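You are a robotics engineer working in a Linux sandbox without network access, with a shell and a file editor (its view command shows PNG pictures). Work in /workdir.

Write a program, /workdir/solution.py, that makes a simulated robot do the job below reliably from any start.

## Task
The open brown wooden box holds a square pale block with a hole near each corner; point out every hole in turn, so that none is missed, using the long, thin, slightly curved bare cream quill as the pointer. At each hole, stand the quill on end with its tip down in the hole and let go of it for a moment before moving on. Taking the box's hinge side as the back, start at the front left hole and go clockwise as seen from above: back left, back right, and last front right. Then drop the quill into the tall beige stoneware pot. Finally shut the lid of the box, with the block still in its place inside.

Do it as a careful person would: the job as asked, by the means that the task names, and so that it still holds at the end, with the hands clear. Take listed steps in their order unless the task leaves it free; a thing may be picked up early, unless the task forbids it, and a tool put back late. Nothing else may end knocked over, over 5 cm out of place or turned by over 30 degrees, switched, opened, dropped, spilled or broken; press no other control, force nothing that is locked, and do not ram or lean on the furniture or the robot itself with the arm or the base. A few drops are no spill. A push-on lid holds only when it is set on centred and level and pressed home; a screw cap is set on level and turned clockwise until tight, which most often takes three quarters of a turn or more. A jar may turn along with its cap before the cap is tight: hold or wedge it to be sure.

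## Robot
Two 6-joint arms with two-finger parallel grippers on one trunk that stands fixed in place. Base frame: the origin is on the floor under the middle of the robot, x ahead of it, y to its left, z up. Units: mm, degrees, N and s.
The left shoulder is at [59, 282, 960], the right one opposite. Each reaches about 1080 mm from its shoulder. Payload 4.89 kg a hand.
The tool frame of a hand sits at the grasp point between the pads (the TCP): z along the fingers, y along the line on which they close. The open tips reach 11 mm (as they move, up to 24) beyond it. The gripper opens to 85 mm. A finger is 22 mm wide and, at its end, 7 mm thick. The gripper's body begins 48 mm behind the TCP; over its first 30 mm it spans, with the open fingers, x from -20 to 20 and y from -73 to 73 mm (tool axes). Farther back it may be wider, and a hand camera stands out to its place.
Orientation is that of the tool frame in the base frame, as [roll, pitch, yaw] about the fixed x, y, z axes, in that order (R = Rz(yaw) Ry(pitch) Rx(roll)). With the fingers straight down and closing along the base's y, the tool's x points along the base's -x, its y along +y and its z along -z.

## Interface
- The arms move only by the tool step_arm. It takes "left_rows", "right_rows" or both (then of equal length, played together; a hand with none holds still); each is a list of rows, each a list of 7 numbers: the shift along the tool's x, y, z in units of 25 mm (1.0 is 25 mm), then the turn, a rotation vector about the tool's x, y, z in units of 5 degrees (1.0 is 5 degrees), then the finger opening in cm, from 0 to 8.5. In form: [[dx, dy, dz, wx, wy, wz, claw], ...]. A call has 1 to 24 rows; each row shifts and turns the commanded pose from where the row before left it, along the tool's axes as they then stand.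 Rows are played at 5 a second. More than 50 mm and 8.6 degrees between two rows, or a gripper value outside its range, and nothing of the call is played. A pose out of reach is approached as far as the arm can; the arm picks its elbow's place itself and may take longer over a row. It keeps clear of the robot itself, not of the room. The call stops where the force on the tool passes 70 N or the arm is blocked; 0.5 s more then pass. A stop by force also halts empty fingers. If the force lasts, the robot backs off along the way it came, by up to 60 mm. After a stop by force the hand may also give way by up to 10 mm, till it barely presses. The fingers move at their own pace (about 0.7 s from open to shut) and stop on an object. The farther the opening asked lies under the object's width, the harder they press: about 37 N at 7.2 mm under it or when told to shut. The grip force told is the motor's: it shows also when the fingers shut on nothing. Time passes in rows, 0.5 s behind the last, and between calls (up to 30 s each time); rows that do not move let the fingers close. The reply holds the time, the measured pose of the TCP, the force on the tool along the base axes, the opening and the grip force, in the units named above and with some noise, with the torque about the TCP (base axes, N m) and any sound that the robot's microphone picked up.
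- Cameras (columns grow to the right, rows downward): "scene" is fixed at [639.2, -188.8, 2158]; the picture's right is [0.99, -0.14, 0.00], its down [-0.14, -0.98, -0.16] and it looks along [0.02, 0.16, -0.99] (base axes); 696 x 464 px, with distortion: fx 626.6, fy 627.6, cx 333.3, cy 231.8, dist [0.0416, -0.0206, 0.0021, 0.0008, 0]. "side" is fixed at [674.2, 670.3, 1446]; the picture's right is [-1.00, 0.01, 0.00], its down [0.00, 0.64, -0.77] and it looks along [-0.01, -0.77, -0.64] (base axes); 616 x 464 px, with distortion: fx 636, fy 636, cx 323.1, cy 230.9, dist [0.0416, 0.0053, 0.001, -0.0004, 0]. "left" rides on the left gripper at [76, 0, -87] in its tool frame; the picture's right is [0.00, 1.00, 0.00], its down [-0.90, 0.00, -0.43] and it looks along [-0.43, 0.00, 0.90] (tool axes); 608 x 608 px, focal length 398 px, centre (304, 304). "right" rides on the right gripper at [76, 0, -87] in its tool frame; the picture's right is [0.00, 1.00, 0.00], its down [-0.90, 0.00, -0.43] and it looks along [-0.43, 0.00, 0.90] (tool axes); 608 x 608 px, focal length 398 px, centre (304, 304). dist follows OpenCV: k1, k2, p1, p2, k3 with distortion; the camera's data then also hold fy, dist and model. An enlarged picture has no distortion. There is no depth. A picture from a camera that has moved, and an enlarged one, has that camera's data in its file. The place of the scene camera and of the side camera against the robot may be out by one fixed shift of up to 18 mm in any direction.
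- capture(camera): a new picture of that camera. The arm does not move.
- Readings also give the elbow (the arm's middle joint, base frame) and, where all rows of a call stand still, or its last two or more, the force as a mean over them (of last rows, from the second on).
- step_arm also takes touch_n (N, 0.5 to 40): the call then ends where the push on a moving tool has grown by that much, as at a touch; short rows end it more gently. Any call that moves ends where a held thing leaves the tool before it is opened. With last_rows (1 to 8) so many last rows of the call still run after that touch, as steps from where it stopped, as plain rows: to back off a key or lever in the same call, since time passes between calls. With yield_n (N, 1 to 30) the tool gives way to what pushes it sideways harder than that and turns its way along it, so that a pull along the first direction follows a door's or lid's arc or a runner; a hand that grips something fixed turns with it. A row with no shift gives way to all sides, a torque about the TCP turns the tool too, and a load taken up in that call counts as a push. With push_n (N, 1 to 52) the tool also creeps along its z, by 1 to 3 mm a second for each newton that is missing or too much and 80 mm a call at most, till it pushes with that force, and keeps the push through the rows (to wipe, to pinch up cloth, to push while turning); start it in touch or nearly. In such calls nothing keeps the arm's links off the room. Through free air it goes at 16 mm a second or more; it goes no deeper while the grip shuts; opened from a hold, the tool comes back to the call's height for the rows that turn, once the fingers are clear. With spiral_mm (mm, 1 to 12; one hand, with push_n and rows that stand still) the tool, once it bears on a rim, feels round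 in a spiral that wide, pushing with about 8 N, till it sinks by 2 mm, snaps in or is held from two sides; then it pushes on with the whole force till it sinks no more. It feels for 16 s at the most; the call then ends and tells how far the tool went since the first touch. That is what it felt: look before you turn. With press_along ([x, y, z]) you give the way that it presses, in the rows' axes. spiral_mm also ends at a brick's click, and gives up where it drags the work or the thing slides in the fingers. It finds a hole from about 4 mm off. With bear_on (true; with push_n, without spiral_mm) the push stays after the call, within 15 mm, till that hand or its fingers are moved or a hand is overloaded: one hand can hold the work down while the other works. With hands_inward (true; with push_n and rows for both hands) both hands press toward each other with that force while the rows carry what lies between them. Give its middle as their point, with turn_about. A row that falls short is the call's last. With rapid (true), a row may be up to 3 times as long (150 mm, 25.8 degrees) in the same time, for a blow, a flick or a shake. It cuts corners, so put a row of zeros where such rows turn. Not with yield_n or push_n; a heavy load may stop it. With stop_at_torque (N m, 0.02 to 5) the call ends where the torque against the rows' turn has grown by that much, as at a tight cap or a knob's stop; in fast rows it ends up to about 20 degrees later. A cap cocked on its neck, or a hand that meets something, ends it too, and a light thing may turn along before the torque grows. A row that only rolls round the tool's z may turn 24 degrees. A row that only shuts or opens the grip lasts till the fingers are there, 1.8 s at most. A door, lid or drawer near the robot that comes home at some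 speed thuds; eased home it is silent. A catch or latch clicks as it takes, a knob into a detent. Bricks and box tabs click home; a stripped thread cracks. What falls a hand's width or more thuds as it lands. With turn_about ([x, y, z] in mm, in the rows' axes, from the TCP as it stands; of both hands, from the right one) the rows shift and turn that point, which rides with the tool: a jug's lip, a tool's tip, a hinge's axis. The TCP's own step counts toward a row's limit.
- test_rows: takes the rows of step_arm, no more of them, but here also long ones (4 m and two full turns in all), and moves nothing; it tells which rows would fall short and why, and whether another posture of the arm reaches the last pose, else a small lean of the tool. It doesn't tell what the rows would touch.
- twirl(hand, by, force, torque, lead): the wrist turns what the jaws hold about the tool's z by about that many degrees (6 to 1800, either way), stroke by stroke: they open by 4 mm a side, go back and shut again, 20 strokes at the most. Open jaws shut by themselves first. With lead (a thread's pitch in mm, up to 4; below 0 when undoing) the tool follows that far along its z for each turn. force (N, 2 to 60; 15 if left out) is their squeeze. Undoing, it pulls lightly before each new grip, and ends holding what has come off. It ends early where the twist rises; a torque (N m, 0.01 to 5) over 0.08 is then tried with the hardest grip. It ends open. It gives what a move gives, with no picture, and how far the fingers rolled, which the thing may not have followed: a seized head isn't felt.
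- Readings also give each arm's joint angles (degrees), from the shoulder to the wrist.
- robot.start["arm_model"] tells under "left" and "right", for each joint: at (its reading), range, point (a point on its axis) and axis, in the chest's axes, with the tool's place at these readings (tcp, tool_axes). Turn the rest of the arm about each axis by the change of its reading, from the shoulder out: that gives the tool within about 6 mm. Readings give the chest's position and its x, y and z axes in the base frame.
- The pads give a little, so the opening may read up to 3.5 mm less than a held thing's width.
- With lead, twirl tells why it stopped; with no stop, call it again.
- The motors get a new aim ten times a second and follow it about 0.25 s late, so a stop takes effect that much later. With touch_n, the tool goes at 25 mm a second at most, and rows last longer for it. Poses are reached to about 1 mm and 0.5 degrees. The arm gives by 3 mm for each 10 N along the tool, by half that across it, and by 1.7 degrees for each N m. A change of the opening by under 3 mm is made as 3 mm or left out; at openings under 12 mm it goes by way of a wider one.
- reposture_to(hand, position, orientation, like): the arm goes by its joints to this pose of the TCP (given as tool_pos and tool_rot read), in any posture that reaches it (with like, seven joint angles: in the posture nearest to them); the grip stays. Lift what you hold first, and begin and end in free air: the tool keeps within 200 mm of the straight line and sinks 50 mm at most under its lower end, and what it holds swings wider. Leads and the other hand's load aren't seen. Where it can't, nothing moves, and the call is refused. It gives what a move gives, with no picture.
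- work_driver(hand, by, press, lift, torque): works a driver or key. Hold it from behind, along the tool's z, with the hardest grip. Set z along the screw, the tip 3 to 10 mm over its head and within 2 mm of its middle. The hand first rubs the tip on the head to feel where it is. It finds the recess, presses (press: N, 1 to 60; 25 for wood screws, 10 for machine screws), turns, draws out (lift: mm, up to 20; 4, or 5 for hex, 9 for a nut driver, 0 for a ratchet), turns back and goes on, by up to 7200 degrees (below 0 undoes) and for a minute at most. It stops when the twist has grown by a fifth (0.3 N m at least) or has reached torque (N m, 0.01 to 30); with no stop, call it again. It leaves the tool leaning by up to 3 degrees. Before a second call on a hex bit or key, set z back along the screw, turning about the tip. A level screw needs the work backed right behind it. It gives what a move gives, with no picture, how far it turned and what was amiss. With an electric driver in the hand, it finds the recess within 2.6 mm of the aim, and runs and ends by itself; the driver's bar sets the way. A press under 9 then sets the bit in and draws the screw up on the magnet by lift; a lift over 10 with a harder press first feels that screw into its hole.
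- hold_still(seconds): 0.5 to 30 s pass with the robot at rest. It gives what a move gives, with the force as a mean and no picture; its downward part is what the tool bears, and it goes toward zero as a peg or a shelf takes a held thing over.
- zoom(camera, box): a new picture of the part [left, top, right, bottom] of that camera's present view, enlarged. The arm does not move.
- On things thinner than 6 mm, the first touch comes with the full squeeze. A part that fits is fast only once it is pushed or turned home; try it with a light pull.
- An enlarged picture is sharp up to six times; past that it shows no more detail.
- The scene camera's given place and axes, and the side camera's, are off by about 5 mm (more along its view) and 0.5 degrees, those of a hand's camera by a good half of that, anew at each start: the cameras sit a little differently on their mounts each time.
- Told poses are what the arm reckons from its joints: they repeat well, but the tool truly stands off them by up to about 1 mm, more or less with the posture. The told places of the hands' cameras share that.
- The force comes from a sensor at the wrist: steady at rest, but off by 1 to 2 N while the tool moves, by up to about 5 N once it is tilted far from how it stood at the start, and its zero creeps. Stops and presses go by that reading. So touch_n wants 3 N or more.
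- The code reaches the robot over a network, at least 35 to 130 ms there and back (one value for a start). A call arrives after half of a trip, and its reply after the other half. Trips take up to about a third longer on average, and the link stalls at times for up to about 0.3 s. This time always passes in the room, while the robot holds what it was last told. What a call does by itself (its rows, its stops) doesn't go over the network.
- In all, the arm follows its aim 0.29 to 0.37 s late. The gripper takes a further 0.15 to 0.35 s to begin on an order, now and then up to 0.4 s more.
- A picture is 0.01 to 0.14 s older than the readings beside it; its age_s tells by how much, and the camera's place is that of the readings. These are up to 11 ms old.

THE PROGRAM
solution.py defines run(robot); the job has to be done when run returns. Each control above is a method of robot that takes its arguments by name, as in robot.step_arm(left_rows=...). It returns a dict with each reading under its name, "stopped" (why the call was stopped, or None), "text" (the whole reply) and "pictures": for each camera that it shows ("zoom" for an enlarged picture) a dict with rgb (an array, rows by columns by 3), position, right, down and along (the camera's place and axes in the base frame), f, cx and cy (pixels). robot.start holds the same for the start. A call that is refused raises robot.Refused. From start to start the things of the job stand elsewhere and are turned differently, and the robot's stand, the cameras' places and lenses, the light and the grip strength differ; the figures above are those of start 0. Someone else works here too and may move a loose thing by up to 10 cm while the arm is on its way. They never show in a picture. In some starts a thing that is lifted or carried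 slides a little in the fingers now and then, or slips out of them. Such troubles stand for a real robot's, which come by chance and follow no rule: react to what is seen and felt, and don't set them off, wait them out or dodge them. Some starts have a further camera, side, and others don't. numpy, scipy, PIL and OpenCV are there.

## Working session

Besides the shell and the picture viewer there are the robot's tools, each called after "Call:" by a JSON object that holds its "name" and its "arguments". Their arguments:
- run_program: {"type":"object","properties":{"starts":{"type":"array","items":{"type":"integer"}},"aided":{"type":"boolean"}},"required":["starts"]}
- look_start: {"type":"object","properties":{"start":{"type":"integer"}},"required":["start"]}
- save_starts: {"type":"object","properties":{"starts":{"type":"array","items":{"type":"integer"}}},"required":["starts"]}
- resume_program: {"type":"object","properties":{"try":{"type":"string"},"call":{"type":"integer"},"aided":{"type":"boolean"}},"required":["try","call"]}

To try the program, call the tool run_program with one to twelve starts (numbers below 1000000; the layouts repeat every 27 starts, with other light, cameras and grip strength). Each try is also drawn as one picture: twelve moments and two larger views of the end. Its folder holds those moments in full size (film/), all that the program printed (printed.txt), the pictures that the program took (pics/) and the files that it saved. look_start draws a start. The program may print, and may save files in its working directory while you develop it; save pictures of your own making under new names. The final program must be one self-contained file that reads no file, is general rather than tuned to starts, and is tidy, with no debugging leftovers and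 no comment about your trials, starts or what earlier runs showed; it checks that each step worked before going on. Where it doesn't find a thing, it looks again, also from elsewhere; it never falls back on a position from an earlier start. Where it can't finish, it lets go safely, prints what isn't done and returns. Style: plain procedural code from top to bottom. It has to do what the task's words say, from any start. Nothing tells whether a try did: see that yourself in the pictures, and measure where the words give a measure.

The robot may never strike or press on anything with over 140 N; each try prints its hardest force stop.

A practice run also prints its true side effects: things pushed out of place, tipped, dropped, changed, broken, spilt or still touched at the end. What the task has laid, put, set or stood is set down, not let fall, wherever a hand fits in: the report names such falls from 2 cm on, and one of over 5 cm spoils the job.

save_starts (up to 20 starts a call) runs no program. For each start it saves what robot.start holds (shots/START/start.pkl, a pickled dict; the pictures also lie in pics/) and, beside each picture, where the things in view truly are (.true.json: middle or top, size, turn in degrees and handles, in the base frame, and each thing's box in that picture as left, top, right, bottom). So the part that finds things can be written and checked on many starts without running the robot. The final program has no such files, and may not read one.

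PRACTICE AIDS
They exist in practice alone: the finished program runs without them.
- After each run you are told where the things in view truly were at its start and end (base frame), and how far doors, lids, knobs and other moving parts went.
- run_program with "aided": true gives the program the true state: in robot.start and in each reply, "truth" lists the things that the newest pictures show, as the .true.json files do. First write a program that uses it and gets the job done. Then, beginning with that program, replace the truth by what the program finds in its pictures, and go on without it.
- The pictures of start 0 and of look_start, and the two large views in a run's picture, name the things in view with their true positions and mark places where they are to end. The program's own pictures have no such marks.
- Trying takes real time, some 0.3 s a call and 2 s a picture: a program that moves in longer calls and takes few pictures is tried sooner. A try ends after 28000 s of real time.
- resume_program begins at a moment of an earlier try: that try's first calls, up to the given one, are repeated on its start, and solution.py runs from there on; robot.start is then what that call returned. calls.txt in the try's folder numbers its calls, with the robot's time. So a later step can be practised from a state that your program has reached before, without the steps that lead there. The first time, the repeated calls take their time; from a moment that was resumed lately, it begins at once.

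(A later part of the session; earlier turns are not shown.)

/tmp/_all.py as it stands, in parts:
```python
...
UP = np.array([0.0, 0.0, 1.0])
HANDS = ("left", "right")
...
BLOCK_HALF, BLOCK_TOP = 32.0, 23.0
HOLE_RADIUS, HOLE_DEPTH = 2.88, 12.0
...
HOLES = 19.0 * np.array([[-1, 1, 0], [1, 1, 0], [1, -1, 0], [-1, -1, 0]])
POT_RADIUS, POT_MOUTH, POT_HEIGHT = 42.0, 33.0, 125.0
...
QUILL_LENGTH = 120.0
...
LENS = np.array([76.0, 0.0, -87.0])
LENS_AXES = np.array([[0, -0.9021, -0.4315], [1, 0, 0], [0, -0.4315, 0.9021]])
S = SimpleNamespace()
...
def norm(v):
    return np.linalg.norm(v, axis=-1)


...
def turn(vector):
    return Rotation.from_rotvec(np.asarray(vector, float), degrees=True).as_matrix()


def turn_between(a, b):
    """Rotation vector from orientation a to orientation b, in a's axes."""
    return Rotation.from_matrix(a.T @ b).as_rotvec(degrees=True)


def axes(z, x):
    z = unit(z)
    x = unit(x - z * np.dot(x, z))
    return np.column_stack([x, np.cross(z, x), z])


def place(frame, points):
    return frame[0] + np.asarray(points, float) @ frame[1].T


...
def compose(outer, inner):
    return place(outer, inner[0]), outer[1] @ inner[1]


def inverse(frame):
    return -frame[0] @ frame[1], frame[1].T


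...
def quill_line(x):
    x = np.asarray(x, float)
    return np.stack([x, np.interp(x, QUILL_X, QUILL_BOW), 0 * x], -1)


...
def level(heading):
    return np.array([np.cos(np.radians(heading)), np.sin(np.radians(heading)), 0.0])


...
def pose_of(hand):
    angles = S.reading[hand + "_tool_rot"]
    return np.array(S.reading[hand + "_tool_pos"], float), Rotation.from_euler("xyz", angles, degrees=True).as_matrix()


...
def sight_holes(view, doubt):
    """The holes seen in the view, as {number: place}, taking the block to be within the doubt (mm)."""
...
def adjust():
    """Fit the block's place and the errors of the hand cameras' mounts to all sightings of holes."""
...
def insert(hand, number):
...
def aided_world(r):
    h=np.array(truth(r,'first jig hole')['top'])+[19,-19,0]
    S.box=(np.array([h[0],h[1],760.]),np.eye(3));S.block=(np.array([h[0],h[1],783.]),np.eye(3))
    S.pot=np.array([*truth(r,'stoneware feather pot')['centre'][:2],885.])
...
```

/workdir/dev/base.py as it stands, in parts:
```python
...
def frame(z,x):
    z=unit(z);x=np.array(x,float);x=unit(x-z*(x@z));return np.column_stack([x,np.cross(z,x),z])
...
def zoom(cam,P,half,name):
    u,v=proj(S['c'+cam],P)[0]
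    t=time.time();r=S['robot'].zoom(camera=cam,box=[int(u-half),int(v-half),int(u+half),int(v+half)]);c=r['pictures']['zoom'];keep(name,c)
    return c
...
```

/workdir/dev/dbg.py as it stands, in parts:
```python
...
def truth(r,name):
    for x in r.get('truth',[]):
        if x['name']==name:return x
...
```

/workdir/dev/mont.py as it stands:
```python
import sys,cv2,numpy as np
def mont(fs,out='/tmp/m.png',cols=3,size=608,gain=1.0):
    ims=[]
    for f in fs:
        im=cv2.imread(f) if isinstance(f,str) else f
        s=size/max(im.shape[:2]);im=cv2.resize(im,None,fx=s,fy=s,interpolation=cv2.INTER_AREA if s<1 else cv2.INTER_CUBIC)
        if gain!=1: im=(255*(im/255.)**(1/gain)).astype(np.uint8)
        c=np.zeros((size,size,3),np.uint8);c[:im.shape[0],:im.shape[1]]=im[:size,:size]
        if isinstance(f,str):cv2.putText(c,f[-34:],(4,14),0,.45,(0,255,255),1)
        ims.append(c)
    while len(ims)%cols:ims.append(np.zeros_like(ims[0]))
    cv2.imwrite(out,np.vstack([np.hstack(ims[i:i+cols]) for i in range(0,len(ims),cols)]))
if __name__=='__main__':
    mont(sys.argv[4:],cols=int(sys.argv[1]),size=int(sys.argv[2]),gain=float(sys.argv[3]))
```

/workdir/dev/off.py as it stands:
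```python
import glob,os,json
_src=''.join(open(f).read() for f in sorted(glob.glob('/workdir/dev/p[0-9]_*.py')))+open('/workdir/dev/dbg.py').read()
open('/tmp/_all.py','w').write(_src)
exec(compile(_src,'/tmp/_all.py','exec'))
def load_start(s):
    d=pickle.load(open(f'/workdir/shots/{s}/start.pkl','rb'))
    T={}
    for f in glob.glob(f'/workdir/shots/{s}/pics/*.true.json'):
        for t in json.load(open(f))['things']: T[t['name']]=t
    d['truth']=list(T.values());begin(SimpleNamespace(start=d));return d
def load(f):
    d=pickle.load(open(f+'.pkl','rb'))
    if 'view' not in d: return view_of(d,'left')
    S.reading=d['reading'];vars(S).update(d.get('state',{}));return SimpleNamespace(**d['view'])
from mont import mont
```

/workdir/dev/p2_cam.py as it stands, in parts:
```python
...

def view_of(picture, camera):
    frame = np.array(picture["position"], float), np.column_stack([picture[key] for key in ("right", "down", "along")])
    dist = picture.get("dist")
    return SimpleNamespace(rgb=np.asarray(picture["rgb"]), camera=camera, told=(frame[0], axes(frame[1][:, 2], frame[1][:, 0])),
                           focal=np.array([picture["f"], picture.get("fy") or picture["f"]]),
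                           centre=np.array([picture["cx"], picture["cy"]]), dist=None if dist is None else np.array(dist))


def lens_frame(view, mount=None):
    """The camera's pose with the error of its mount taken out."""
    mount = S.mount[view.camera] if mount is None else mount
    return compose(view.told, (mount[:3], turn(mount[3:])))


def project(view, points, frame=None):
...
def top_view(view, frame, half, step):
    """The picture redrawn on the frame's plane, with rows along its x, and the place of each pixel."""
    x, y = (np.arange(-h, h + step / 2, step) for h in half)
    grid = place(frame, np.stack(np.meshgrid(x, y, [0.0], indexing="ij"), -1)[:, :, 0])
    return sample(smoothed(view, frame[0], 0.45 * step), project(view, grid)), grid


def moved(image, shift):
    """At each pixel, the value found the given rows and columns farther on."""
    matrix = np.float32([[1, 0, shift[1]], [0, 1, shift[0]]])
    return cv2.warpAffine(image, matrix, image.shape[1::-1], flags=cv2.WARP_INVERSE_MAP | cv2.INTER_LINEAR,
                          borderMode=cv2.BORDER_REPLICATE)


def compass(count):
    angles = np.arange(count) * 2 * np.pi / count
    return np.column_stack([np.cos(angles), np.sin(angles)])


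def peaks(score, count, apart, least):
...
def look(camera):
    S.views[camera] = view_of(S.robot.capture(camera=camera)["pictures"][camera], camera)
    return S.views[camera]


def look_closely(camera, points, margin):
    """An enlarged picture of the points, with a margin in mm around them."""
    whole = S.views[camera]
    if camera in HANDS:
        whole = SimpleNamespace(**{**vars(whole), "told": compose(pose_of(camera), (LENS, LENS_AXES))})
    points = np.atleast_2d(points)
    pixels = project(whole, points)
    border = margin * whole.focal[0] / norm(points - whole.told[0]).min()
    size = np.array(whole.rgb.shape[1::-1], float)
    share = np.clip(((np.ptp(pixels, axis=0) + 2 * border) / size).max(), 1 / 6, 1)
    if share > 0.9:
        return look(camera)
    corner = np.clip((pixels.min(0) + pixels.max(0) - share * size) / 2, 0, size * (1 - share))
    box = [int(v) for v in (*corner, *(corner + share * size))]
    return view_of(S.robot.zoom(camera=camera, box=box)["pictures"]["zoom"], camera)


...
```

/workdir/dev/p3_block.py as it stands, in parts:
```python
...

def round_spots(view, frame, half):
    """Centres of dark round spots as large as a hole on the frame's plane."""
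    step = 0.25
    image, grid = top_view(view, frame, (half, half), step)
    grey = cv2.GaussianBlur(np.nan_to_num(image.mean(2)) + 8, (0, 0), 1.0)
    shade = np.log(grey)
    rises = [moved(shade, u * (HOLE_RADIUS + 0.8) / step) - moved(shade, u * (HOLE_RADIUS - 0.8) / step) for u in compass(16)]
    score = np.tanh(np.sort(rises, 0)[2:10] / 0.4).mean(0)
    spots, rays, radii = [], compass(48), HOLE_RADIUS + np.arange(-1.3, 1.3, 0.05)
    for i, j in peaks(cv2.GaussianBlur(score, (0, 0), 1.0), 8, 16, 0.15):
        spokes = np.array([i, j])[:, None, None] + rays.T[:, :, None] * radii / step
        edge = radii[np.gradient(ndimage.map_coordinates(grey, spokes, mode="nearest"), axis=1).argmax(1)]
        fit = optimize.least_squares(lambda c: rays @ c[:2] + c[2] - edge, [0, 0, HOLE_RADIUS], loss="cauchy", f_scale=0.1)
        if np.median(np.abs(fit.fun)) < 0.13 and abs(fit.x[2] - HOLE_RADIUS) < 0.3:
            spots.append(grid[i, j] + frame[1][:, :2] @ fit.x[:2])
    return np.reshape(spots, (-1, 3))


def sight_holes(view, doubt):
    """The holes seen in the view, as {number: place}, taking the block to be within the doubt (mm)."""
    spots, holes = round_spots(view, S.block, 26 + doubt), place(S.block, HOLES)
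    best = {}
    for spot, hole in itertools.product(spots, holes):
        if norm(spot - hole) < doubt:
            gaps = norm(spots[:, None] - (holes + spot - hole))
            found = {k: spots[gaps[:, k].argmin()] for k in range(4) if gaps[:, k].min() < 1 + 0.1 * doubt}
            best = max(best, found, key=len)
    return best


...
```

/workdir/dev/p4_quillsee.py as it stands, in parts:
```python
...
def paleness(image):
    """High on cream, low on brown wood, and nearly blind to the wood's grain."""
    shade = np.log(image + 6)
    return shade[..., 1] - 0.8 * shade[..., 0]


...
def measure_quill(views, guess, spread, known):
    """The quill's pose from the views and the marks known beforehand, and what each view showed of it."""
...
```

Call:
{"name": "run_program", "arguments": {"starts": [3,8,12,14,17,22]}}

```text
start 3: the program ran to its end; ended at 30 s after 14 calls; force stops 0; side effects: none; picture: runs/012_start3/film.png
truly, at the start (base frame, mm): curved long quill middle [770.0, -152.0, 762.0], turned -180.0 degrees; first jig hole top [761.0, 169.0, 771.0], turned -90.0 degrees; third jig hole top [799.0, 169.0, 771.0], turned -90.0 degrees; fourth jig hole top [799.0, 131.0, 771.0], turned -90.0 degrees; second jig hole top [761.0, 131.0, 771.0], turned -90.0 degrees; stoneware feather pot middle [799.0, -315.0, 822.0], turned 139.0 degrees; chair box lid middle [832.0, 150.0, 882.0], turned to 92.1 degrees (shut 0.0, open 105.0)
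truly, at the end (base frame, mm): curved long quill middle [770.0, -152.0, 762.0], turned -180.0 degrees; first jig hole top [761.0, 169.0, 771.0], turned -90.0 degrees; third jig hole top [799.0, 169.0, 771.0], turned -90.0 degrees; fourth jig hole top [799.0, 131.0, 771.0], turned -90.0 degrees; second jig hole top [761.0, 131.0, 771.0], turned -90.0 degrees; stoneware feather pot middle [799.0, -315.0, 822.0], turned 139.0 degrees; chair box lid middle [832.0, 150.0, 882.0], turned to 92.1 degrees (shut 0.0, open 105.0); wooden chair box middle [780.0, 150.0, 795.0], turned -90.0 degrees; four-hole leg jig middle [780.0, 150.0, 774.0], turned -90.0 degrees; pencil middle [975.0, 275.0, 764.0], turned 3.0 degrees; plywood gluing jig middle [945.0, 385.0, 765.0], turned -90.0 degrees; white goose feather middle [1030.0, -296.0, 770.0], turned -1.0 degrees; long feather tray middle [1030.0, -335.0, 770.0], turned -90.0 degrees; barred tail feather middle [1034.0, -337.0, 770.0], turned 0.0 degrees; barred wing feather middle [1019.0, -114.0, 764.0], turned -21.0 degrees; white soaking dish middle [945.0, -480.0, 780.0], turned -90.0 degrees
truly, parts that move: chair box lid turns from 0 (shut) to 105 (open) degrees: 92.1 at the start, 92.1 to 92.1 on the way, 92.1 at the end
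sv 001_sv left [ 768.41  101.23 1068.72] [0.34 0.84 0.43]
sv 002_sv right [ 791.59 -158.77 1068.72] [-0.34  0.84  0.43]
sv 003_sv right [ 772.87 -219.81 1068.72] [ 0.21 -0.88  0.43]
sv 004_sv left [ 791.59  158.77 1068.72] [-0.34 -0.84  0.43]
sv 005_sv left [ 779.38  241.98 1081.24] [-0.96  0.23  0.18]
sv 006_sv right [ 779.38 -241.97 1081.24] [-0.96 -0.23  0.18]

start 8: the program ran to its end; ended at 31 s after 14 calls; force stops 0; side effects: none; picture: runs/012_start8/film.png
truly, at the start (base frame, mm): curved long quill middle [890.0, -144.0, 762.0], turned 79.0 degrees; first jig hole top [811.0, 269.0, 771.0], turned -90.0 degrees; third jig hole top [849.0, 269.0, 771.0], turned -90.0 degrees; fourth jig hole top [849.0, 231.0, 771.0], turned -90.0 degrees; second jig hole top [811.0, 231.0, 771.0], turned -90.0 degrees; stoneware feather pot middle [864.0, -334.0, 822.0], turned -122.0 degrees; chair box lid middle [882.0, 250.0, 882.0], turned to 92.1 degrees (shut 0.0, open 105.0)
truly, at the end (base frame, mm): curved long quill middle [890.0, -144.0, 762.0], turned 79.0 degrees; first jig hole top [811.0, 269.0, 771.0], turned -90.0 degrees; third jig hole top [849.0, 269.0, 771.0], turned -90.0 degrees; fourth jig hole top [849.0, 231.0, 771.0], turned -90.0 degrees; second jig hole top [811.0, 231.0, 771.0], turned -90.0 degrees; stoneware feather pot middle [864.0, -334.0, 822.0], turned -122.0 degrees; chair box lid middle [882.0, 250.0, 882.0], turned to 92.1 degrees (shut 0.0, open 105.0); wooden chair box middle [830.0, 250.0, 795.0], turned -90.0 degrees; four-hole leg jig middle [830.0, 250.0, 774.0], turned -90.0 degrees; white soaking dish middle [995.0, -380.0, 780.0], turned -90.0 degrees; dark grey feather middle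 [982.0, 90.0, 763.0], turned 65.0 degrees; pencil middle [1025.0, 375.0, 764.0], turned 3.0 degrees; thick quill rail middle [1031.0, 135.0, 762.0], turned -112.0 degrees; long feather tray middle [1080.0, -235.0, 770.0], turned -90.0 degrees; barred tail feather middle [1084.0, -237.0, 770.0], turned 0.0 degrees; white goose feather middle [1080.0, -196.0, 770.0], turned -1.0 degrees
truly, parts that move: chair box lid turns from 0 (shut) to 105 (open) degrees: 92.1 at the start, 92.1 to 92.1 on the way, 92.1 at the end
sv 001_sv left [ 768.41  101.23 1068.72] [0.34 0.84 0.43]
sv 002_sv right [ 791.59 -158.77 1068.72] [-0.34  0.84  0.43]
sv 003_sv right [ 772.87 -219.81 1068.72] [ 0.21 -0.88  0.43]
sv 004_sv left [ 791.59  158.77 1068.72] [-0.34 -0.84  0.43]
sv 005_sv left [ 779.38  241.97 1081.24] [-0.96  0.23  0.18]
sv 006_sv right [ 779.38 -241.97 1081.24] [-0.96 -0.23  0.18]

start 12: the program ran to its end; ended at 32 s after 14 calls; force stops 0; side effects: none; picture: runs/012_start12/film.png
truly, at the start (base frame, mm): curved long quill middle [743.0, 23.0, 762.0], turned -166.0 degrees; first jig hole top [861.0, 269.0, 771.0], turned -90.0 degrees; third jig hole top [899.0, 269.0, 771.0], turned -90.0 degrees; fourth jig hole top [899.0, 231.0, 771.0], turned -90.0 degrees; second jig hole top [861.0, 231.0, 771.0], turned -90.0 degrees; stoneware feather pot middle [784.0, -150.0, 822.0], turned -41.0 degrees; chair box lid middle [932.0, 250.0, 882.0], turned to 92.1 degrees (shut 0.0, open 105.0)
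truly, at the end (base frame, mm): curved long quill middle [743.0, 23.0, 762.0], turned -166.0 degrees; first jig hole top [861.0, 269.0, 771.0], turned -90.0 degrees; third jig hole top [899.0, 269.0, 771.0], turned -90.0 degrees; fourth jig hole top [899.0, 231.0, 771.0], turned -90.0 degrees; second jig hole top [861.0, 231.0, 771.0], turned -90.0 degrees; stoneware feather pot middle [784.0, -150.0, 822.0], turned -41.0 degrees; chair box lid middle [932.0, 250.0, 882.0], turned to 92.1 degrees (shut 0.0, open 105.0); wooden chair box middle [880.0, 250.0, 795.0], turned -90.0 degrees; four-hole leg jig middle [880.0, 250.0, 774.0], turned -90.0 degrees; white soaking dish middle [1045.0, -380.0, 780.0], turned -90.0 degrees; dark grey feather middle [1032.0, 90.0, 763.0], turned 65.0 degrees
truly, parts that move: chair box lid turns from 0 (shut) to 105 (open) degrees: 92.1 at the start, 92.1 to 92.1 on the way, 92.1 at the end
sv 001_sv left [ 768.41  101.23 1068.72] [0.34 0.84 0.43]
sv 002_sv right [ 791.59 -158.77 1068.72] [-0.34  0.84  0.43]
sv 003_sv right [ 772.88 -219.81 1068.72] [ 0.21 -0.88  0.43]
sv 004_sv left [ 791.59  158.77 1068.72] [-0.34 -0.84  0.43]
sv 005_sv left [ 779.38  241.97 1081.24] [-0.96  0.23  0.18]
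sv 006_sv right [ 779.38 -241.98 1081.24] [-0.96 -0.23  0.18]

start 14: the program ran to its end; ended at 32 s after 14 calls; force stops 0; side effects: none; picture: runs/012_start14/film.png
truly, at the start (base frame, mm): curved long quill middle [794.0, -111.0, 762.0], turned -130.0 degrees; first jig hole top [761.0, 169.0, 771.0], turned -90.0 degrees; third jig hole top [799.0, 169.0, 771.0], turned -90.0 degrees; fourth jig hole top [799.0, 131.0, 771.0], turned -90.0 degrees; second jig hole top [761.0, 131.0, 771.0], turned -90.0 degrees; stoneware feather pot middle [806.0, -448.0, 822.0], turned -144.0 degrees; chair box lid middle [832.0, 150.0, 882.0], turned to 92.1 degrees (shut 0.0, open 105.0); wooden chair box middle [780.0, 150.0, 795.0], turned -90.0 degrees; four-hole leg jig middle [780.0, 150.0, 774.0], turned -90.0 degrees
truly, at the end (base frame, mm): curved long quill middle [794.0, -111.0, 762.0], turned -130.0 degrees; first jig hole top [761.0, 169.0, 771.0], turned -90.0 degrees; third jig hole top [799.0, 169.0, 771.0], turned -90.0 degrees; fourth jig hole top [799.0, 131.0, 771.0], turned -90.0 degrees; second jig hole top [761.0, 131.0, 771.0], turned -90.0 degrees; stoneware feather pot middle [806.0, -448.0, 822.0], turned -144.0 degrees; chair box lid middle [832.0, 150.0, 882.0], turned to 92.1 degrees (shut 0.0, open 105.0); wooden chair box middle [780.0, 150.0, 795.0], turned -90.0 degrees; four-hole leg jig middle [780.0, 150.0, 774.0], turned -90.0 degrees; pencil middle [975.0, 275.0, 764.0], turned 3.0 degrees; plywood gluing jig middle [945.0, 385.0, 765.0], turned -90.0 degrees; white goose feather middle [1030.0, -296.0, 770.0], turned -1.0 degrees; long feather tray middle [1030.0, -335.0, 770.0], turned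 -90.0 degrees; barred tail feather middle [1034.0, -337.0, 770.0], turned 0.0 degrees; barred wing feather middle [1019.0, -114.0, 764.0], turned -21.0 degrees; white soaking dish middle [945.0, -480.0, 780.0], turned -90.0 degrees
truly, parts that move: chair box lid turns from 0 (shut) to 105 (open) degrees: 92.1 at the start, 92.1 to 92.1 on the way, 92.1 at the end
sv 001_sv left [ 768.41  101.23 1068.72] [0.34 0.84 0.43]
sv 002_sv right [ 791.59 -158.77 1068.72] [-0.34  0.84  0.43]
sv 003_sv right [ 772.88 -219.81 1068.72] [ 0.21 -0.88  0.43]
sv 004_sv left [ 791.59  158.77 1068.72] [-0.34 -0.84  0.43]
sv 005_sv left [ 779.38  241.97 1081.24] [-0.96  0.23  0.18]
sv 006_sv right [ 779.38 -241.98 1081.24] [-0.96 -0.23  0.18]

start 17: the program ran to its end; ended at 32 s after 14 calls; force stops 0; side effects: none; picture: runs/012_start17/film.png
truly, at the start (base frame, mm): curved long quill middle [638.0, -176.0, 762.0], turned 78.0 degrees; first jig hole top [761.0, 219.0, 771.0], turned -90.0 degrees; third jig hole top [799.0, 219.0, 771.0], turned -90.0 degrees; fourth jig hole top [799.0, 181.0, 771.0], turned -90.0 degrees; second jig hole top [761.0, 181.0, 771.0], turned -90.0 degrees; stoneware feather pot middle [751.0, 44.0, 822.0], turned 51.0 degrees; chair box lid middle [832.0, 200.0, 882.0], turned to 92.1 degrees (shut 0.0, open 105.0)
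truly, at the end (base frame, mm): curved long quill middle [638.0, -176.0, 762.0], turned 78.0 degrees; first jig hole top [761.0, 219.0, 771.0], turned -90.0 degrees; third jig hole top [799.0, 219.0, 771.0], turned -90.0 degrees; fourth jig hole top [799.0, 181.0, 771.0], turned -90.0 degrees; second jig hole top [761.0, 181.0, 771.0], turned -90.0 degrees; stoneware feather pot middle [751.0, 44.0, 822.0], turned 51.0 degrees; chair box lid middle [832.0, 200.0, 882.0], turned to 92.1 degrees (shut 0.0, open 105.0); wooden chair box middle [780.0, 200.0, 795.0], turned -90.0 degrees; four-hole leg jig middle [780.0, 200.0, 774.0], turned -90.0 degrees; pencil middle [975.0, 325.0, 764.0], turned 3.0 degrees; white soaking dish middle [945.0, -430.0, 780.0], turned -90.0 degrees; dark grey feather middle [932.0, 40.0, 763.0], turned 65.0 degrees; long feather tray middle [1030.0, -285.0, 770.0], turned -90.0 degrees; plywood gluing jig middle [945.0, 435.0, 765.0], turned -90.0 degrees; thick quill rail middle [981.0, 85.0, 762.0], turned -112.0 degrees; white goose feather middle [1030.0, -246.0, 770.0], turned -1.0 degrees
truly, parts that move: chair box lid turns from 0 (shut) to 105 (open) degrees: 92.1 at the start, 92.1 to 92.1 on the way, 92.1 at the end
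sv 001_sv left [ 768.41  101.23 1068.72] [0.34 0.84 0.43]
sv 002_sv right [ 791.59 -158.77 1068.72] [-0.34  0.84  0.43]
sv 003_sv right [ 772.87 -219.81 1068.72] [ 0.21 -0.88  0.43]
sv 004_sv left [ 791.59  158.77 1068.72] [-0.34 -0.84  0.43]
sv 005_sv left [ 779.38  241.97 1081.24] [-0.96  0.23  0.18]
sv 006_sv right [ 779.38 -241.97 1081.24] [-0.96 -0.23  0.18]

start 22: the program ran to its end; ended at 31 s after 14 calls; force stops 0; side effects: none; picture: runs/012_start22/film.png
truly, at the start (base frame, mm): curved long quill middle [798.0, -100.0, 762.0], turned 160.0 degrees; first jig hole top [811.0, 169.0, 771.0], turned -90.0 degrees; third jig hole top [849.0, 169.0, 771.0], turned -90.0 degrees; fourth jig hole top [849.0, 131.0, 771.0], turned -90.0 degrees; second jig hole top [811.0, 131.0, 771.0], turned -90.0 degrees; stoneware feather pot middle [766.0, -12.0, 822.0], turned -108.0 degrees; chair box lid middle [882.0, 150.0, 882.0], turned to 92.1 degrees (shut 0.0, open 105.0)
truly, at the end (base frame, mm): curved long quill middle [798.0, -100.0, 762.0], turned 160.0 degrees; first jig hole top [811.0, 169.0, 771.0], turned -90.0 degrees; third jig hole top [849.0, 169.0, 771.0], turned -90.0 degrees; fourth jig hole top [849.0, 131.0, 771.0], turned -90.0 degrees; second jig hole top [811.0, 131.0, 771.0], turned -90.0 degrees; stoneware feather pot middle [766.0, -12.0, 822.0], turned -108.0 degrees; chair box lid middle [882.0, 150.0, 882.0], turned to 92.1 degrees (shut 0.0, open 105.0); wooden chair box middle [830.0, 150.0, 795.0], turned -90.0 degrees; four-hole leg jig middle [830.0, 150.0, 774.0], turned -90.0 degrees; pencil middle [1025.0, 275.0, 764.0], turned 3.0 degrees; plywood gluing jig middle [995.0, 385.0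, 765.0], turned -90.0 degrees; white soaking dish middle [995.0, -480.0, 780.0], turned -90.0 degrees; white goose feather middle [1080.0, -296.0, 770.0], turned -1.0 degrees; long feather tray middle [1080.0, -335.0, 770.0], turned -90.0 degrees; dark grey feather middle [982.0, -10.0, 763.0], turned 65.0 degrees; barred wing feather middle [1069.0, -114.0, 764.0], turned -21.0 degrees
truly, parts that move: chair box lid turns from 0 (shut) to 105 (open) degrees: 92.1 at the start, 92.1 to 92.1 on the way, 92.1 at the end
sv 001_sv left [ 768.41  101.23 1068.72] [0.34 0.84 0.43]
sv 002_sv right [ 791.59 -158.77 1068.72] [-0.34  0.84  0.43]
sv 003_sv right [ 772.87 -219.81 1068.72] [ 0.21 -0.88  0.43]
sv 004_sv left [ 791.59  158.77 1068.72] [-0.34 -0.84  0.43]
sv 005_sv left [ 779.38  241.97 1081.24] [-0.96  0.23  0.18]
sv 006_sv right [ 779.38 -241.97 1081.24] [-0.96 -0.23  0.18]
```

```bash
cd /workdir/runs; python3 ../dev/mont.py 4 470 1.0 012_start{14,22,8}/00[1236]_sv.png
```

```text
(no output)
```

View /tmp/m.png

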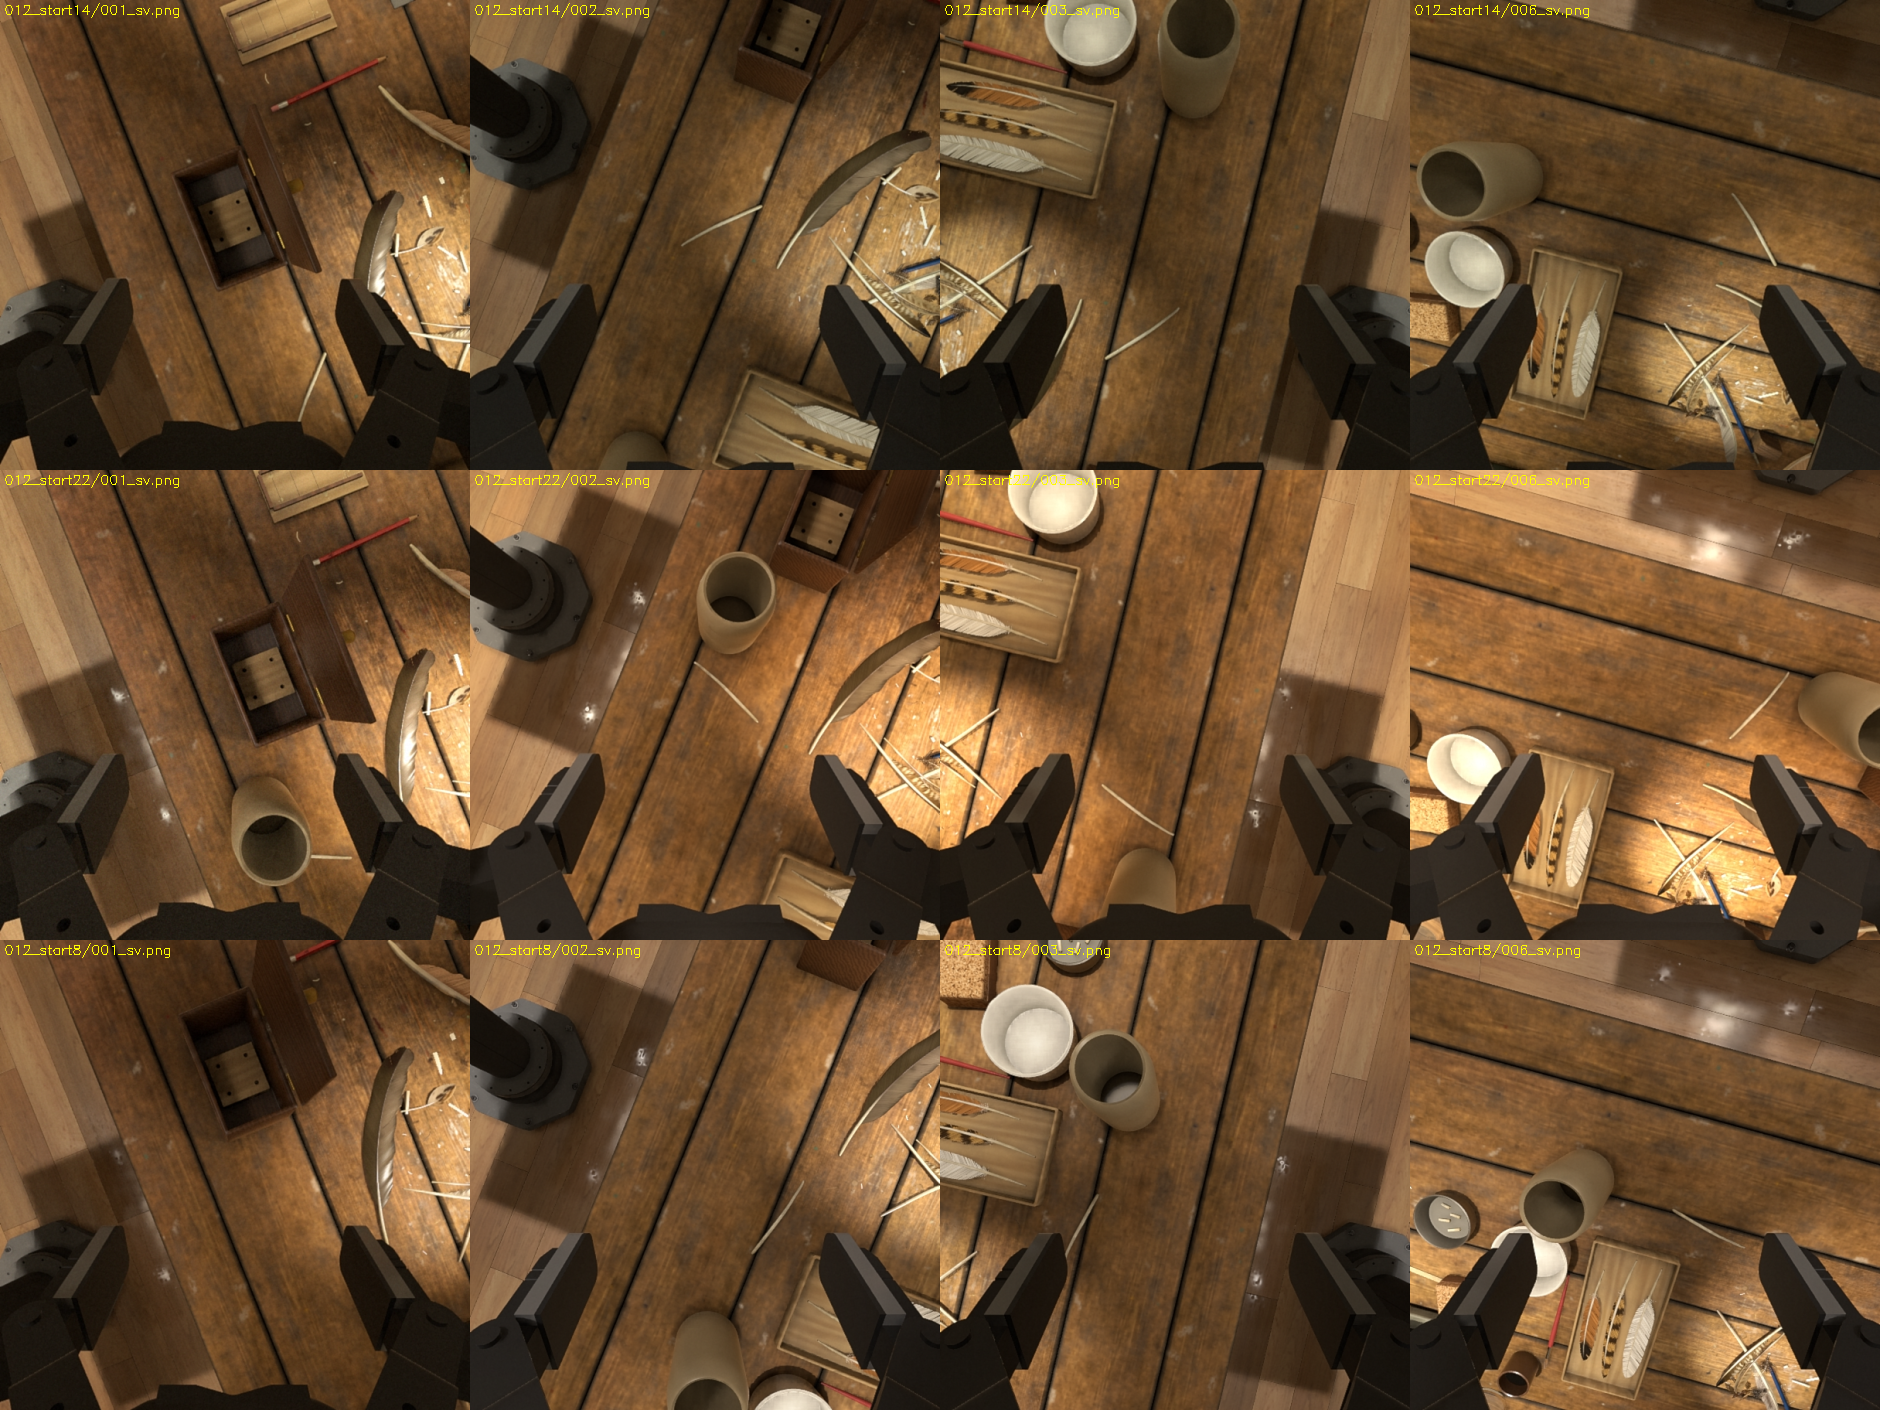

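```bash
cd /workdir; cat > /tmp/t.py <<'E'
import sys,time;sys.path.insert(0,'/workdir/dev')
exec(open('/workdir/dev/off.py').read())
A=[]
for s in range(40):
    d=load_start(s)
    for h in HANDS:
        v=S.views[h];c=compose(inverse(pose_of(h)),v.told)
        A.append([*c[0],np.degrees(np.arctan2(-c[1][0,2],c[1][2,2])),c[1][1,0],*v.focal,*v.centre,*v.rgb.shape[:2],v.dist is not None])
A=np.array(A);print(A.min(0));print(A.max(0));print(A[:8])
E
python3 /tmp/t.py
```

```text
[ 75.3   -1.2  -88.23  25.36   1.   398.4  398.4  304.   304.   608.   608.     0.  ]
[ 77.35   1.05 -86.47  25.59   1.   398.4  398.4  304.   304.   608.   608.     0.  ]
[[ 75.6   -0.4  -86.8   25.55   1.   398.4  398.4  304.   304.   608.   608.     0.  ]
 [ 75.8   -0.25 -87.9   25.59   1.   398.4  398.4  304.   304.   608.   608.     0.  ]
 [ 77.1    0.6  -86.7   25.39   1.   398.4  398.4  304.   304.   608.   608.     0.  ]
 [ 76.9    0.27 -87.7   25.41   1.   398.4  398.4  304.   304.   608.   608.     0.  ]
 [ 76.4   -0.4  -86.8   25.37   1.   398.4  398.4  304.   304.   608.   608.     0.  ]
 [ 76.25  -0.5  -87.67  25.39   1.   398.4  398.4  304.   304.   608.   608.     0.  ]
 [ 76.6    0.5  -86.9   25.5    1.   398.4  398.4  304.   304.   608.   608.     0.  ]
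 [ 76.8    0.3  -87.4   25.55   1.   398.4  398.4  304.   304.   608.   608.     0.  ]]
```

```bash
cd /workdir; cat > /tmp/t.py <<'E'
import sys,time;sys.path.insert(0,'/workdir/dev')
exec(open('/workdir/dev/off.py').read())
load_start(0)
for f in sorted(glob.glob('runs/010_start0/0*.pkl'))[:22:]:
    v=load(f[:-4]);c=compose(inverse(pose_of(v.camera)),v.told);print(f[-13:],v.camera,c[0],turn_between(LENS_AXES,c[1]))
E
python3 /tmp/t.py
```

```text
0/001_cal.pkl right [ 77.22  -0.59 -87.08] [ 0.13 -0.05 -0.06]
0/002_cal.pkl right [ 76.08   0.79 -87.32] [-0.01  0.02 -0.05]
0/003_cal.pkl right [ 76.34   1.12 -88.25] [ 0.04 -0.03 -0.09]
0/004_cal.pkl right [ 76.44  -0.6  -87.6 ] [ 0.15 -0.07 -0.01]
0/005_cal.pkl right [ 77.53  -0.12 -87.22] [0.07 0.   0.  ]
0/006_cal.pkl left [ 75.55  -0.13 -87.01] [-0.04  0.04  0.04]
0/007_cal.pkl left [ 76.02  -1.13 -86.83] [ 0.02 -0.08 -0.03]
0/008_cal.pkl left [ 75.46  -0.74 -86.57] [ 0.1  -0.01  0.06]
0/009_cal.pkl left [ 75.51   0.88 -87.03] [0.07 0.01 0.04]
0/010_cal.pkl left [ 77.21   0.67 -85.84] [0.1  0.07 0.01]
011_grasp.pkl left [ 75.92  -0.48 -86.31] [ 0.06 -0.03 -0.01]
012_grasp.pkl right [ 76.17  -0.75 -87.7 ] [ 0.13 -0.11 -0.  ]
013_grasp.pkl left [ 75.89  -0.72 -85.86] [ 0.02  0.06 -0.01]
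014_grasp.pkl right [ 76.16  -0.77 -87.47] [ 0.1  -0.08 -0.04]
015_stand.pkl left [ 75.98  -0.06 -85.73] [-0.02 -0.01 -0.01]
016_stand.pkl right [ 76.28  -0.85 -87.47] [ 0.1  -0.08 -0.04]
017_grasp.pkl left [ 75.76  -0.55 -86.06] [-0.04  0.02 -0.01]
018_grasp.pkl right [ 76.23  -0.79 -87.59] [ 0.1  -0.09 -0.03]
019_grasp.pkl left [ 75.85  -0.34 -86.23] [ 0.05  0.01 -0.  ]
020_grasp.pkl right [ 76.31  -0.82 -87.38] [ 0.1  -0.08 -0.04]
021_stand.pkl left [ 76.01  -0.51 -85.98] [ 0.03 -0.01 -0.04]
022_stand.pkl right [ 76.28  -0.85 -87.47] [ 0.1  -0.08 -0.04]
```

```bash
cd /workdir; cat > /tmp/t.py <<'E'
import sys,time;sys.path.insert(0,'/workdir/dev')
exec(open('/workdir/dev/off.py').read())
d=load_start(0)
V=[]
for f in sorted(glob.glob('runs/010_start0/0*cal.pkl'))+[f'runs/011_start0/{n:03d}_cal.pkl' for n in (5,10)]:
    v=load(f[:-4]);fd=sight_holes(v,18);V.append((v,list(fd),project(v,np.array(list(fd.values()))),compose(pose_of(v.camera),(LENS,LENS_AXES)),v.told))
for k in (0,.5,1,-1,2):
    aided_world(d);S.mount={h:np.zeros(6) for h in HANDS};S.sightings=[]
    for v,n,p,a,b in V:
        v.told=(b[0]+k*(a[0]-b[0]),b[1]@turn(k*turn_between(b[1],a[1])));S.sightings.append((v,n,p,1))
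    adjust();adjust()
    r=[np.sqrt((((project(v,place(S.block,HOLES[n]))-p)*norm(S.block[0]-v.told[0])/v.focal[0])**2).mean()) for v,n,p,w in S.sightings]
    print(k,S.block[0],S.mount['left'],S.mount['right'],np.array(r))
E
python3 /tmp/t.py
```

```text
0 [831.17 149.5  783.88] [ 1.04 -0.14  0.24 -0.16 -0.1  -0.03] [ 5.8  -0.49  2.98  0.14  0.18 -0.33] [0.14 0.22 0.21 0.13 0.21 0.11 0.21 0.27 0.04 0.13 0.15 0.1 ]
0.5 [830.6  149.69 783.57] [ 1.4  -0.81  0.49 -0.2  -0.15 -0.1 ] [ 5.57 -0.51  2.83  0.2   0.23 -0.33] [0.05 0.24 0.21 0.12 0.09 0.14 0.17 0.17 0.05 0.09 0.14 0.09]
1 [830.04 149.88 783.25] [ 1.74 -1.49  0.73 -0.24 -0.2  -0.16] [ 5.33 -0.54  2.68  0.26  0.27 -0.33] [0.13 0.27 0.24 0.16 0.13 0.21 0.25 0.2  0.09 0.15 0.13 0.1 ]
-1 [832.29 149.12 784.52] [ 0.37  1.19 -0.24 -0.08 -0.    0.1 ] [ 6.2  -0.41  3.27  0.02  0.1  -0.33] [0.39 0.25 0.31 0.21 0.51 0.21 0.47 0.57 0.1  0.34 0.15 0.17]
2 [828.92 150.26 782.59] [ 2.2  -2.77  1.17 -0.32 -0.26 -0.24] [ 4.79 -0.64  2.37  0.38  0.37 -0.31] [0.38 0.38 0.35 0.27 0.39 0.37 0.57 0.46 0.18 0.38 0.12 0.16]
```

```bash
cd /workdir; python3 - <<'E'
p='/workdir/dev/p2_cam.py';s=open(p).read()
a=s.index('def view_of');b=s.index('def lens_frame')
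s=s[:a]+'''def view_of(picture, camera):
    if camera in HANDS:
        told = compose(pose_of(camera), (LENS, LENS_AXES))
    else:
        told = np.array(picture["position"], float), axes(picture["along"], np.array(picture["right"], float))
    dist = picture.get("dist")
    return SimpleNamespace(rgb=np.asarray(picture["rgb"]), camera=camera, told=told, dist=None if dist is None else np.array(dist),
                           focal=np.array([picture["f"], picture.get("fy") or picture["f"]]),
                           centre=np.array([picture["cx"], picture["cy"]]))


'''+s[b:]
s=s.replace('''    S.views[camera] = view_of(S.robot.capture(camera=camera)["pictures"][camera], camera)
''','''    S.reading = S.robot.capture(camera=camera)
    S.views[camera] = view_of(S.reading["pictures"][camera], camera)
''')
s=s.replace('''    return view_of(S.robot.zoom(camera=camera, box=box)["pictures"]["zoom"], camera)
''','''    S.reading = S.robot.zoom(camera=camera, box=box)
    return view_of(S.reading["pictures"]["zoom"], camera)
''')
s=s.replace('''def moved(image, shift):''','''def footprint(view, height):
    """The middle and half size of the part of the bench that the view shows at the height."""
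    x, y = np.meshgrid(np.arange(450, 1101, 25.0), np.arange(-700, 701, 25.0))
    points = np.column_stack([x.ravel(), y.ravel(), np.full(x.size, height)])
    pixels = project(view, points)
    points = points[np.all((pixels > 0) & (pixels < view.rgb.shape[1::-1]), 1)]
    if len(points) == 0:
        return (np.array([750.0, 0, height]), np.eye(3)), np.array([100.0, 100.0])
    return ((points.min(0) + points.max(0)) / 2, np.eye(3)), np.ptp(points, axis=0)[:2] / 2 + 25


def moved(image, shift):''')
open(p,'w').write(s)

p='/workdir/dev/p3_block.py';s=open(p).read()
a=s.index('def round_spots');b=s.index('def sight_holes')
s=s[:a]+'''def round_openings(view, frame, half, radius, step):
    """Centres of the dark round openings of that radius in the frame's plane, the clearest first."""
    image, grid = top_view(view, frame, half, step)
    grey = cv2.GaussianBlur(np.nan_to_num(image.mean(2)) + 8, (0, 0), 1.0)
    shade, size = np.log(grey), radius / step
    rises = [moved(shade, u * (size + 3.2)) - moved(shade, u * (size - 3.2)) for u in compass(16)]
    score = np.tanh(np.sort(rises, 0)[2:10] / 0.4).mean(0)
    centres, rays, radii = [], compass(48), size + np.arange(-5.2, 5.2, 0.2)
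    for i, j in peaks(cv2.GaussianBlur(score, (0, 0), 1.0), 8, 16, 0.12):
        spokes = np.array([i, j])[:, None, None] + rays.T[:, :, None] * radii
        edge = radii[np.gradient(ndimage.map_coordinates(grey, spokes, mode="nearest"), axis=1).argmax(1)]
        fit = optimize.least_squares(lambda c: rays @ c[:2] + c[2] - edge, [0, 0, size], loss="cauchy", f_scale=0.4)
        RAW.append((grid[i, j], score[i, j], np.median(np.abs(fit.fun)), fit.x[2] * step))
        if np.median(np.abs(fit.fun)) < 0.52 and abs(fit.x[2] / size - 1) < 0.1:
            centres.append(grid[i, j] + frame[1][:, :2] @ fit.x[:2] * step)
    return np.reshape(centres, (-1, 3))


def spot_block(view):
    """Likely frames of the block: places where four dark dots make a square of the right size."""
    image, grid = top_view(view, *footprint(view, S.table + BLOCK_TOP), 1.0)
    shade = cv2.GaussianBlur(np.log(image.mean(2) + 8), (0, 0), 1.0)
    dots = np.nan_to_num(np.min([moved(shade, 6 * u) for u in compass(8)], 0) - shade, nan=-1)
    dots = ndimage.maximum_filter(np.tanh(dots / 0.3), 3)
    spins = [turn(yaw * UP) for yaw in range(-45, 45, 3)]
    scores = np.array([np.sort([moved(dots, hole) for hole in HOLES @ spin.T], 0)[:2].mean(0) for spin in spins])
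    scores = ndimage.gaussian_filter(scores, 1, mode="nearest")
    RAW.extend((grid[i, j], scores[:, i, j].max()) for i, j in peaks(scores.max(0), 3, 40, 0.0))
    return [(grid[i, j], spins[scores[:, i, j].argmax()]) for i, j in peaks(scores.max(0), 2, 40, 0.2)]


def spot_pot(view):
    return round_openings(view, *footprint(view, S.table + POT_HEIGHT), POT_MOUTH, 1.25)


'''+s[b:]
s=s.replace("round_spots(view, S.block, 26 + doubt)","round_openings(view, S.block, [26 + doubt] * 2, HOLE_RADIUS, 0.25)")
open(p,'w').write(s)

p='/workdir/dev/p4_quillsee.py';s=open(p).read()
s+='''

def spot_quill(view, frame, half):
    """Likely frames of the quill lying in the frame's plane: pale lines as long as it is, the clearest first."""
    image, grid = top_view(view, frame, half, 1.0)
    pale = cv2.GaussianBlur(paleness(image), (0, 0), 0.8)
    headings, scores = np.arange(0, 180, 4), []
    for heading in headings:
        along, across = level(heading)[:2], level(heading + 90)[:2]
        ridge = np.nan_to_num(pale - np.maximum(moved(pale, 4.5 * across), moved(pale, -4.5 * across)))
        ridge = np.tanh(np.maximum(sum(moved(ridge, t * along) for t in (-3, 0, 3)) / 3 - 0.02, 0) / 0.07)
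        ridge = np.max([moved(ridge, t * across) for t in (-2, 0, 2)], 0)
        body = np.mean([moved(ridge, t * along) for t in range(-54, 55, 9)], 0)
        beyond = np.mean([moved(ridge, t * along) for t in (-78, -68, 68, 78)], 0)
        scores.append(cv2.GaussianBlur(body - 0.5 * beyond, (0, 0), 1.0))
    found = []
    for i, j in peaks(np.max(scores, 0), 4, 30, 0.45):
        spin = frame[1] @ turn(headings[np.argmax([score[i, j] for score in scores])] * UP)
        found.append((grid[i, j] - spin @ [QUILL_LENGTH / 2, 1.5, 0], spin))
        RAW.append((grid[i, j], np.max(scores, 0)[i, j]))
    return found


def reversed_quill(quill):
    return compose(quill, (np.array([QUILL_LENGTH, 0, 0]), turn([0, 180, 0])))


def measure_lying(view, guess, spread):
    """The quill lying on the bench near the guess, with its thick rounded end as the tip; or None."""
    flat = [(station, (S.table + 1.9) * UP, UP, 0.3) for station in (0, 60, 120)]
    quill, (seen,) = measure_quill([view], guess, spread, flat)
    RAW.append((seen.seen, list(seen.ends), [(seen.ends[k] - place(quill, quill_line(k))) @ quill[1][:, 0] for k in seen.ends]))
    if seen.seen < 85 or not seen.ends:
        return None
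    if np.polyfit(seen.stations, seen.widths, 1)[0] > 0:
        quill = measure_quill([view], reversed_quill(quill), (2, 1, 2, 3), flat)[0]
    RAW.append(np.polyfit(seen.stations, seen.widths, 1) * [100, 1])
    return quill
'''
open(p,'w').write(s)
E
echo "RAW=[]" >> dev/dbg.py
cat > /tmp/t.py <<'E'
import sys,time;sys.path.insert(0,'/workdir/dev')
exec(open('/workdir/dev/off.py').read())
for s in (3,8,12,14,17,22):
    d=load_start(s);aided_world(d);B,P,Q=S.block[0],S.pot,np.array(truth(d,'curved long quill')['centre'])
    for n in range(1,7):
        v=load(f'runs/012_start{s}/{n:03d}_sv');o=f'{s}/{n} ';t0=time.time()
        RAW.clear();spot_block(v);o+='B '+' '.join('%s%.2f'%('*' if norm(p-B)<12 else '',c) for p,c in RAW)
        RAW.clear();r=spot_pot(v);o+=' | P '+' '.join('%s%.2f/%.2f/%.1f'%('*' if norm(p-P)<12 else '',c,e,r) for p,c,e,r in RAW if e<.7 or norm(p-P)<12)
        RAW.clear();r=spot_quill(v,*footprint(v,762));o+=' | Q '+' '.join('%s%.2f'%('*' if norm(p-Q)<15 else '',c) for p,c in RAW)
        print(o,'  %.1fs'%(time.time()-t0))
E
python3 /tmp/t.py
```

```text
3/1 B *0.91 0.08 0.06 | P  | Q *0.98 0.91 0.78 0.76   5.0s
3/2 B *0.88 0.07 0.07 | P *0.61/0.18/32.0 | Q *0.98 0.89 0.85 0.83   4.9s
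3/3 B 0.11 0.09 0.05 | P *0.84/0.12/32.0 | Q *0.98 0.95 0.92 0.87   4.7s
3/4 B *0.91 0.06 0.06 | P  | Q *0.99 0.91 0.79 0.79   5.3s
3/5 B *0.91 0.10 0.06 | P  | Q 0.88 0.86 0.81 0.77   4.4s
3/6 B 0.14 0.13 0.07 | P *0.87/0.09/31.9 | Q *0.98 0.90 0.88 0.88   4.2s
8/1 B *0.90 0.08 0.07 | P  | Q 0.81 0.78 0.71 0.65   5.2s
8/2 B 0.07 0.05 0.05 | P  | Q *0.99 0.82 0.78 0.75   4.5s
8/3 B 0.13 0.04 0.04 | P *0.80/0.07/32.5 | Q 0.89 0.85 *0.83 0.79   4.4s
8/4 B *0.89 0.08 0.07 | P  | Q *0.99 0.82 0.70 0.70   4.6s
8/5 B *0.88 0.08 0.06 | P  | Q 0.88 0.87 0.78 0.76   4.2s
8/6 B 0.09 0.07 0.05 | P *0.94/0.08/32.6 0.67/0.59/32.0 | Q *0.99 0.96 0.83 0.81   4.3s
12/1 B *0.90 0.11 0.05 | P  | Q *0.99 0.82 0.69 0.68   4.8s
12/2 B 0.07 0.07 0.06 | P *0.88/0.10/32.3 | Q *0.97 0.83 0.70 0.69   4.9s
12/3 B 0.04 0.04 0.03 | P *0.92/0.07/32.4 | Q *0.98 0.87 0.70 0.70   4.7s
12/4 B *0.90 0.08 0.06 | P  | Q *0.97 0.76 0.72 0.68   5.3s
12/5 B *0.88 0.07 0.07 | P  | Q *0.99 0.84 0.84 0.80   4.5s
12/6 B 0.05 0.04 0.03 | P *0.92/0.07/32.4 | Q 0.82 *0.79 0.75 0.70   4.4s
14/1 B *0.88 0.09 0.08 | P  | Q 0.90 0.89 0.77 0.77   4.9s
14/2 B *0.83 0.08 0.07 | P  | Q *0.99 0.89 0.83 0.81   4.7s
14/3 B 0.10 0.10 0.05 | P *0.71/0.09/32.5 | Q *0.99 0.94 0.93 0.87   4.2s
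14/4 B *0.88 0.09 0.09 | P  | Q *0.98 0.88 0.80 0.79   4.4s
14/5 B *0.88 0.06 0.06 | P  | Q 0.88 0.84 0.82 0.70   3.7s
14/6 B 0.17 0.14 0.05 | P *0.96/0.05/32.4 | Q *0.99 0.88 0.87 0.87   4.0s
17/1 B *0.91 0.08 0.06 | P *0.89/0.06/32.1 | Q 0.87 0.77 0.76 0.76   4.2s
17/2 B 0.14 0.08 0.08 | P *0.82/0.09/31.7 | Q *0.99 0.88 0.86 0.85   4.3s
17/3 B 0.05 0.05 0.05 | P  | Q *0.99 0.94 0.92 0.88   3.8s
17/4 B *0.88 0.07 0.07 | P *0.89/0.06/32.1 | Q 0.89 0.76 0.75 0.73   4.3s
17/5 B *0.91 0.14 0.05 | P *0.31/0.37/30.6 | Q 0.90 0.81 0.81 0.76   3.6s
17/6 B 0.18 0.08 0.07 | P 0.31/0.49/29.5 | Q *0.99 0.94 0.93 0.87   4.1s
22/1 B *0.90 0.09 0.09 | P *0.82/0.07/31.1 | Q 0.79 0.77 0.71 0.70   4.5s
22/2 B *0.90 0.11 0.08 | P *0.77/0.07/31.4 | Q *0.97 0.91 0.84 0.82   4.5s
22/3 B 0.07 0.06 0.03 | P  | Q *0.98 0.87 0.84 0.83   4.1s
22/4 B *0.88 0.09 0.08 | P *0.87/0.08/31.2 | Q 0.83 0.77 0.75 0.73   4.3s
22/5 B *0.87 0.07 0.07 | P  | Q 0.80 0.75 0.75 0.74   3.7s
22/6 B 0.11 0.09 0.06 | P  | Q *0.97 0.90 0.87 0.81   3.9s
```

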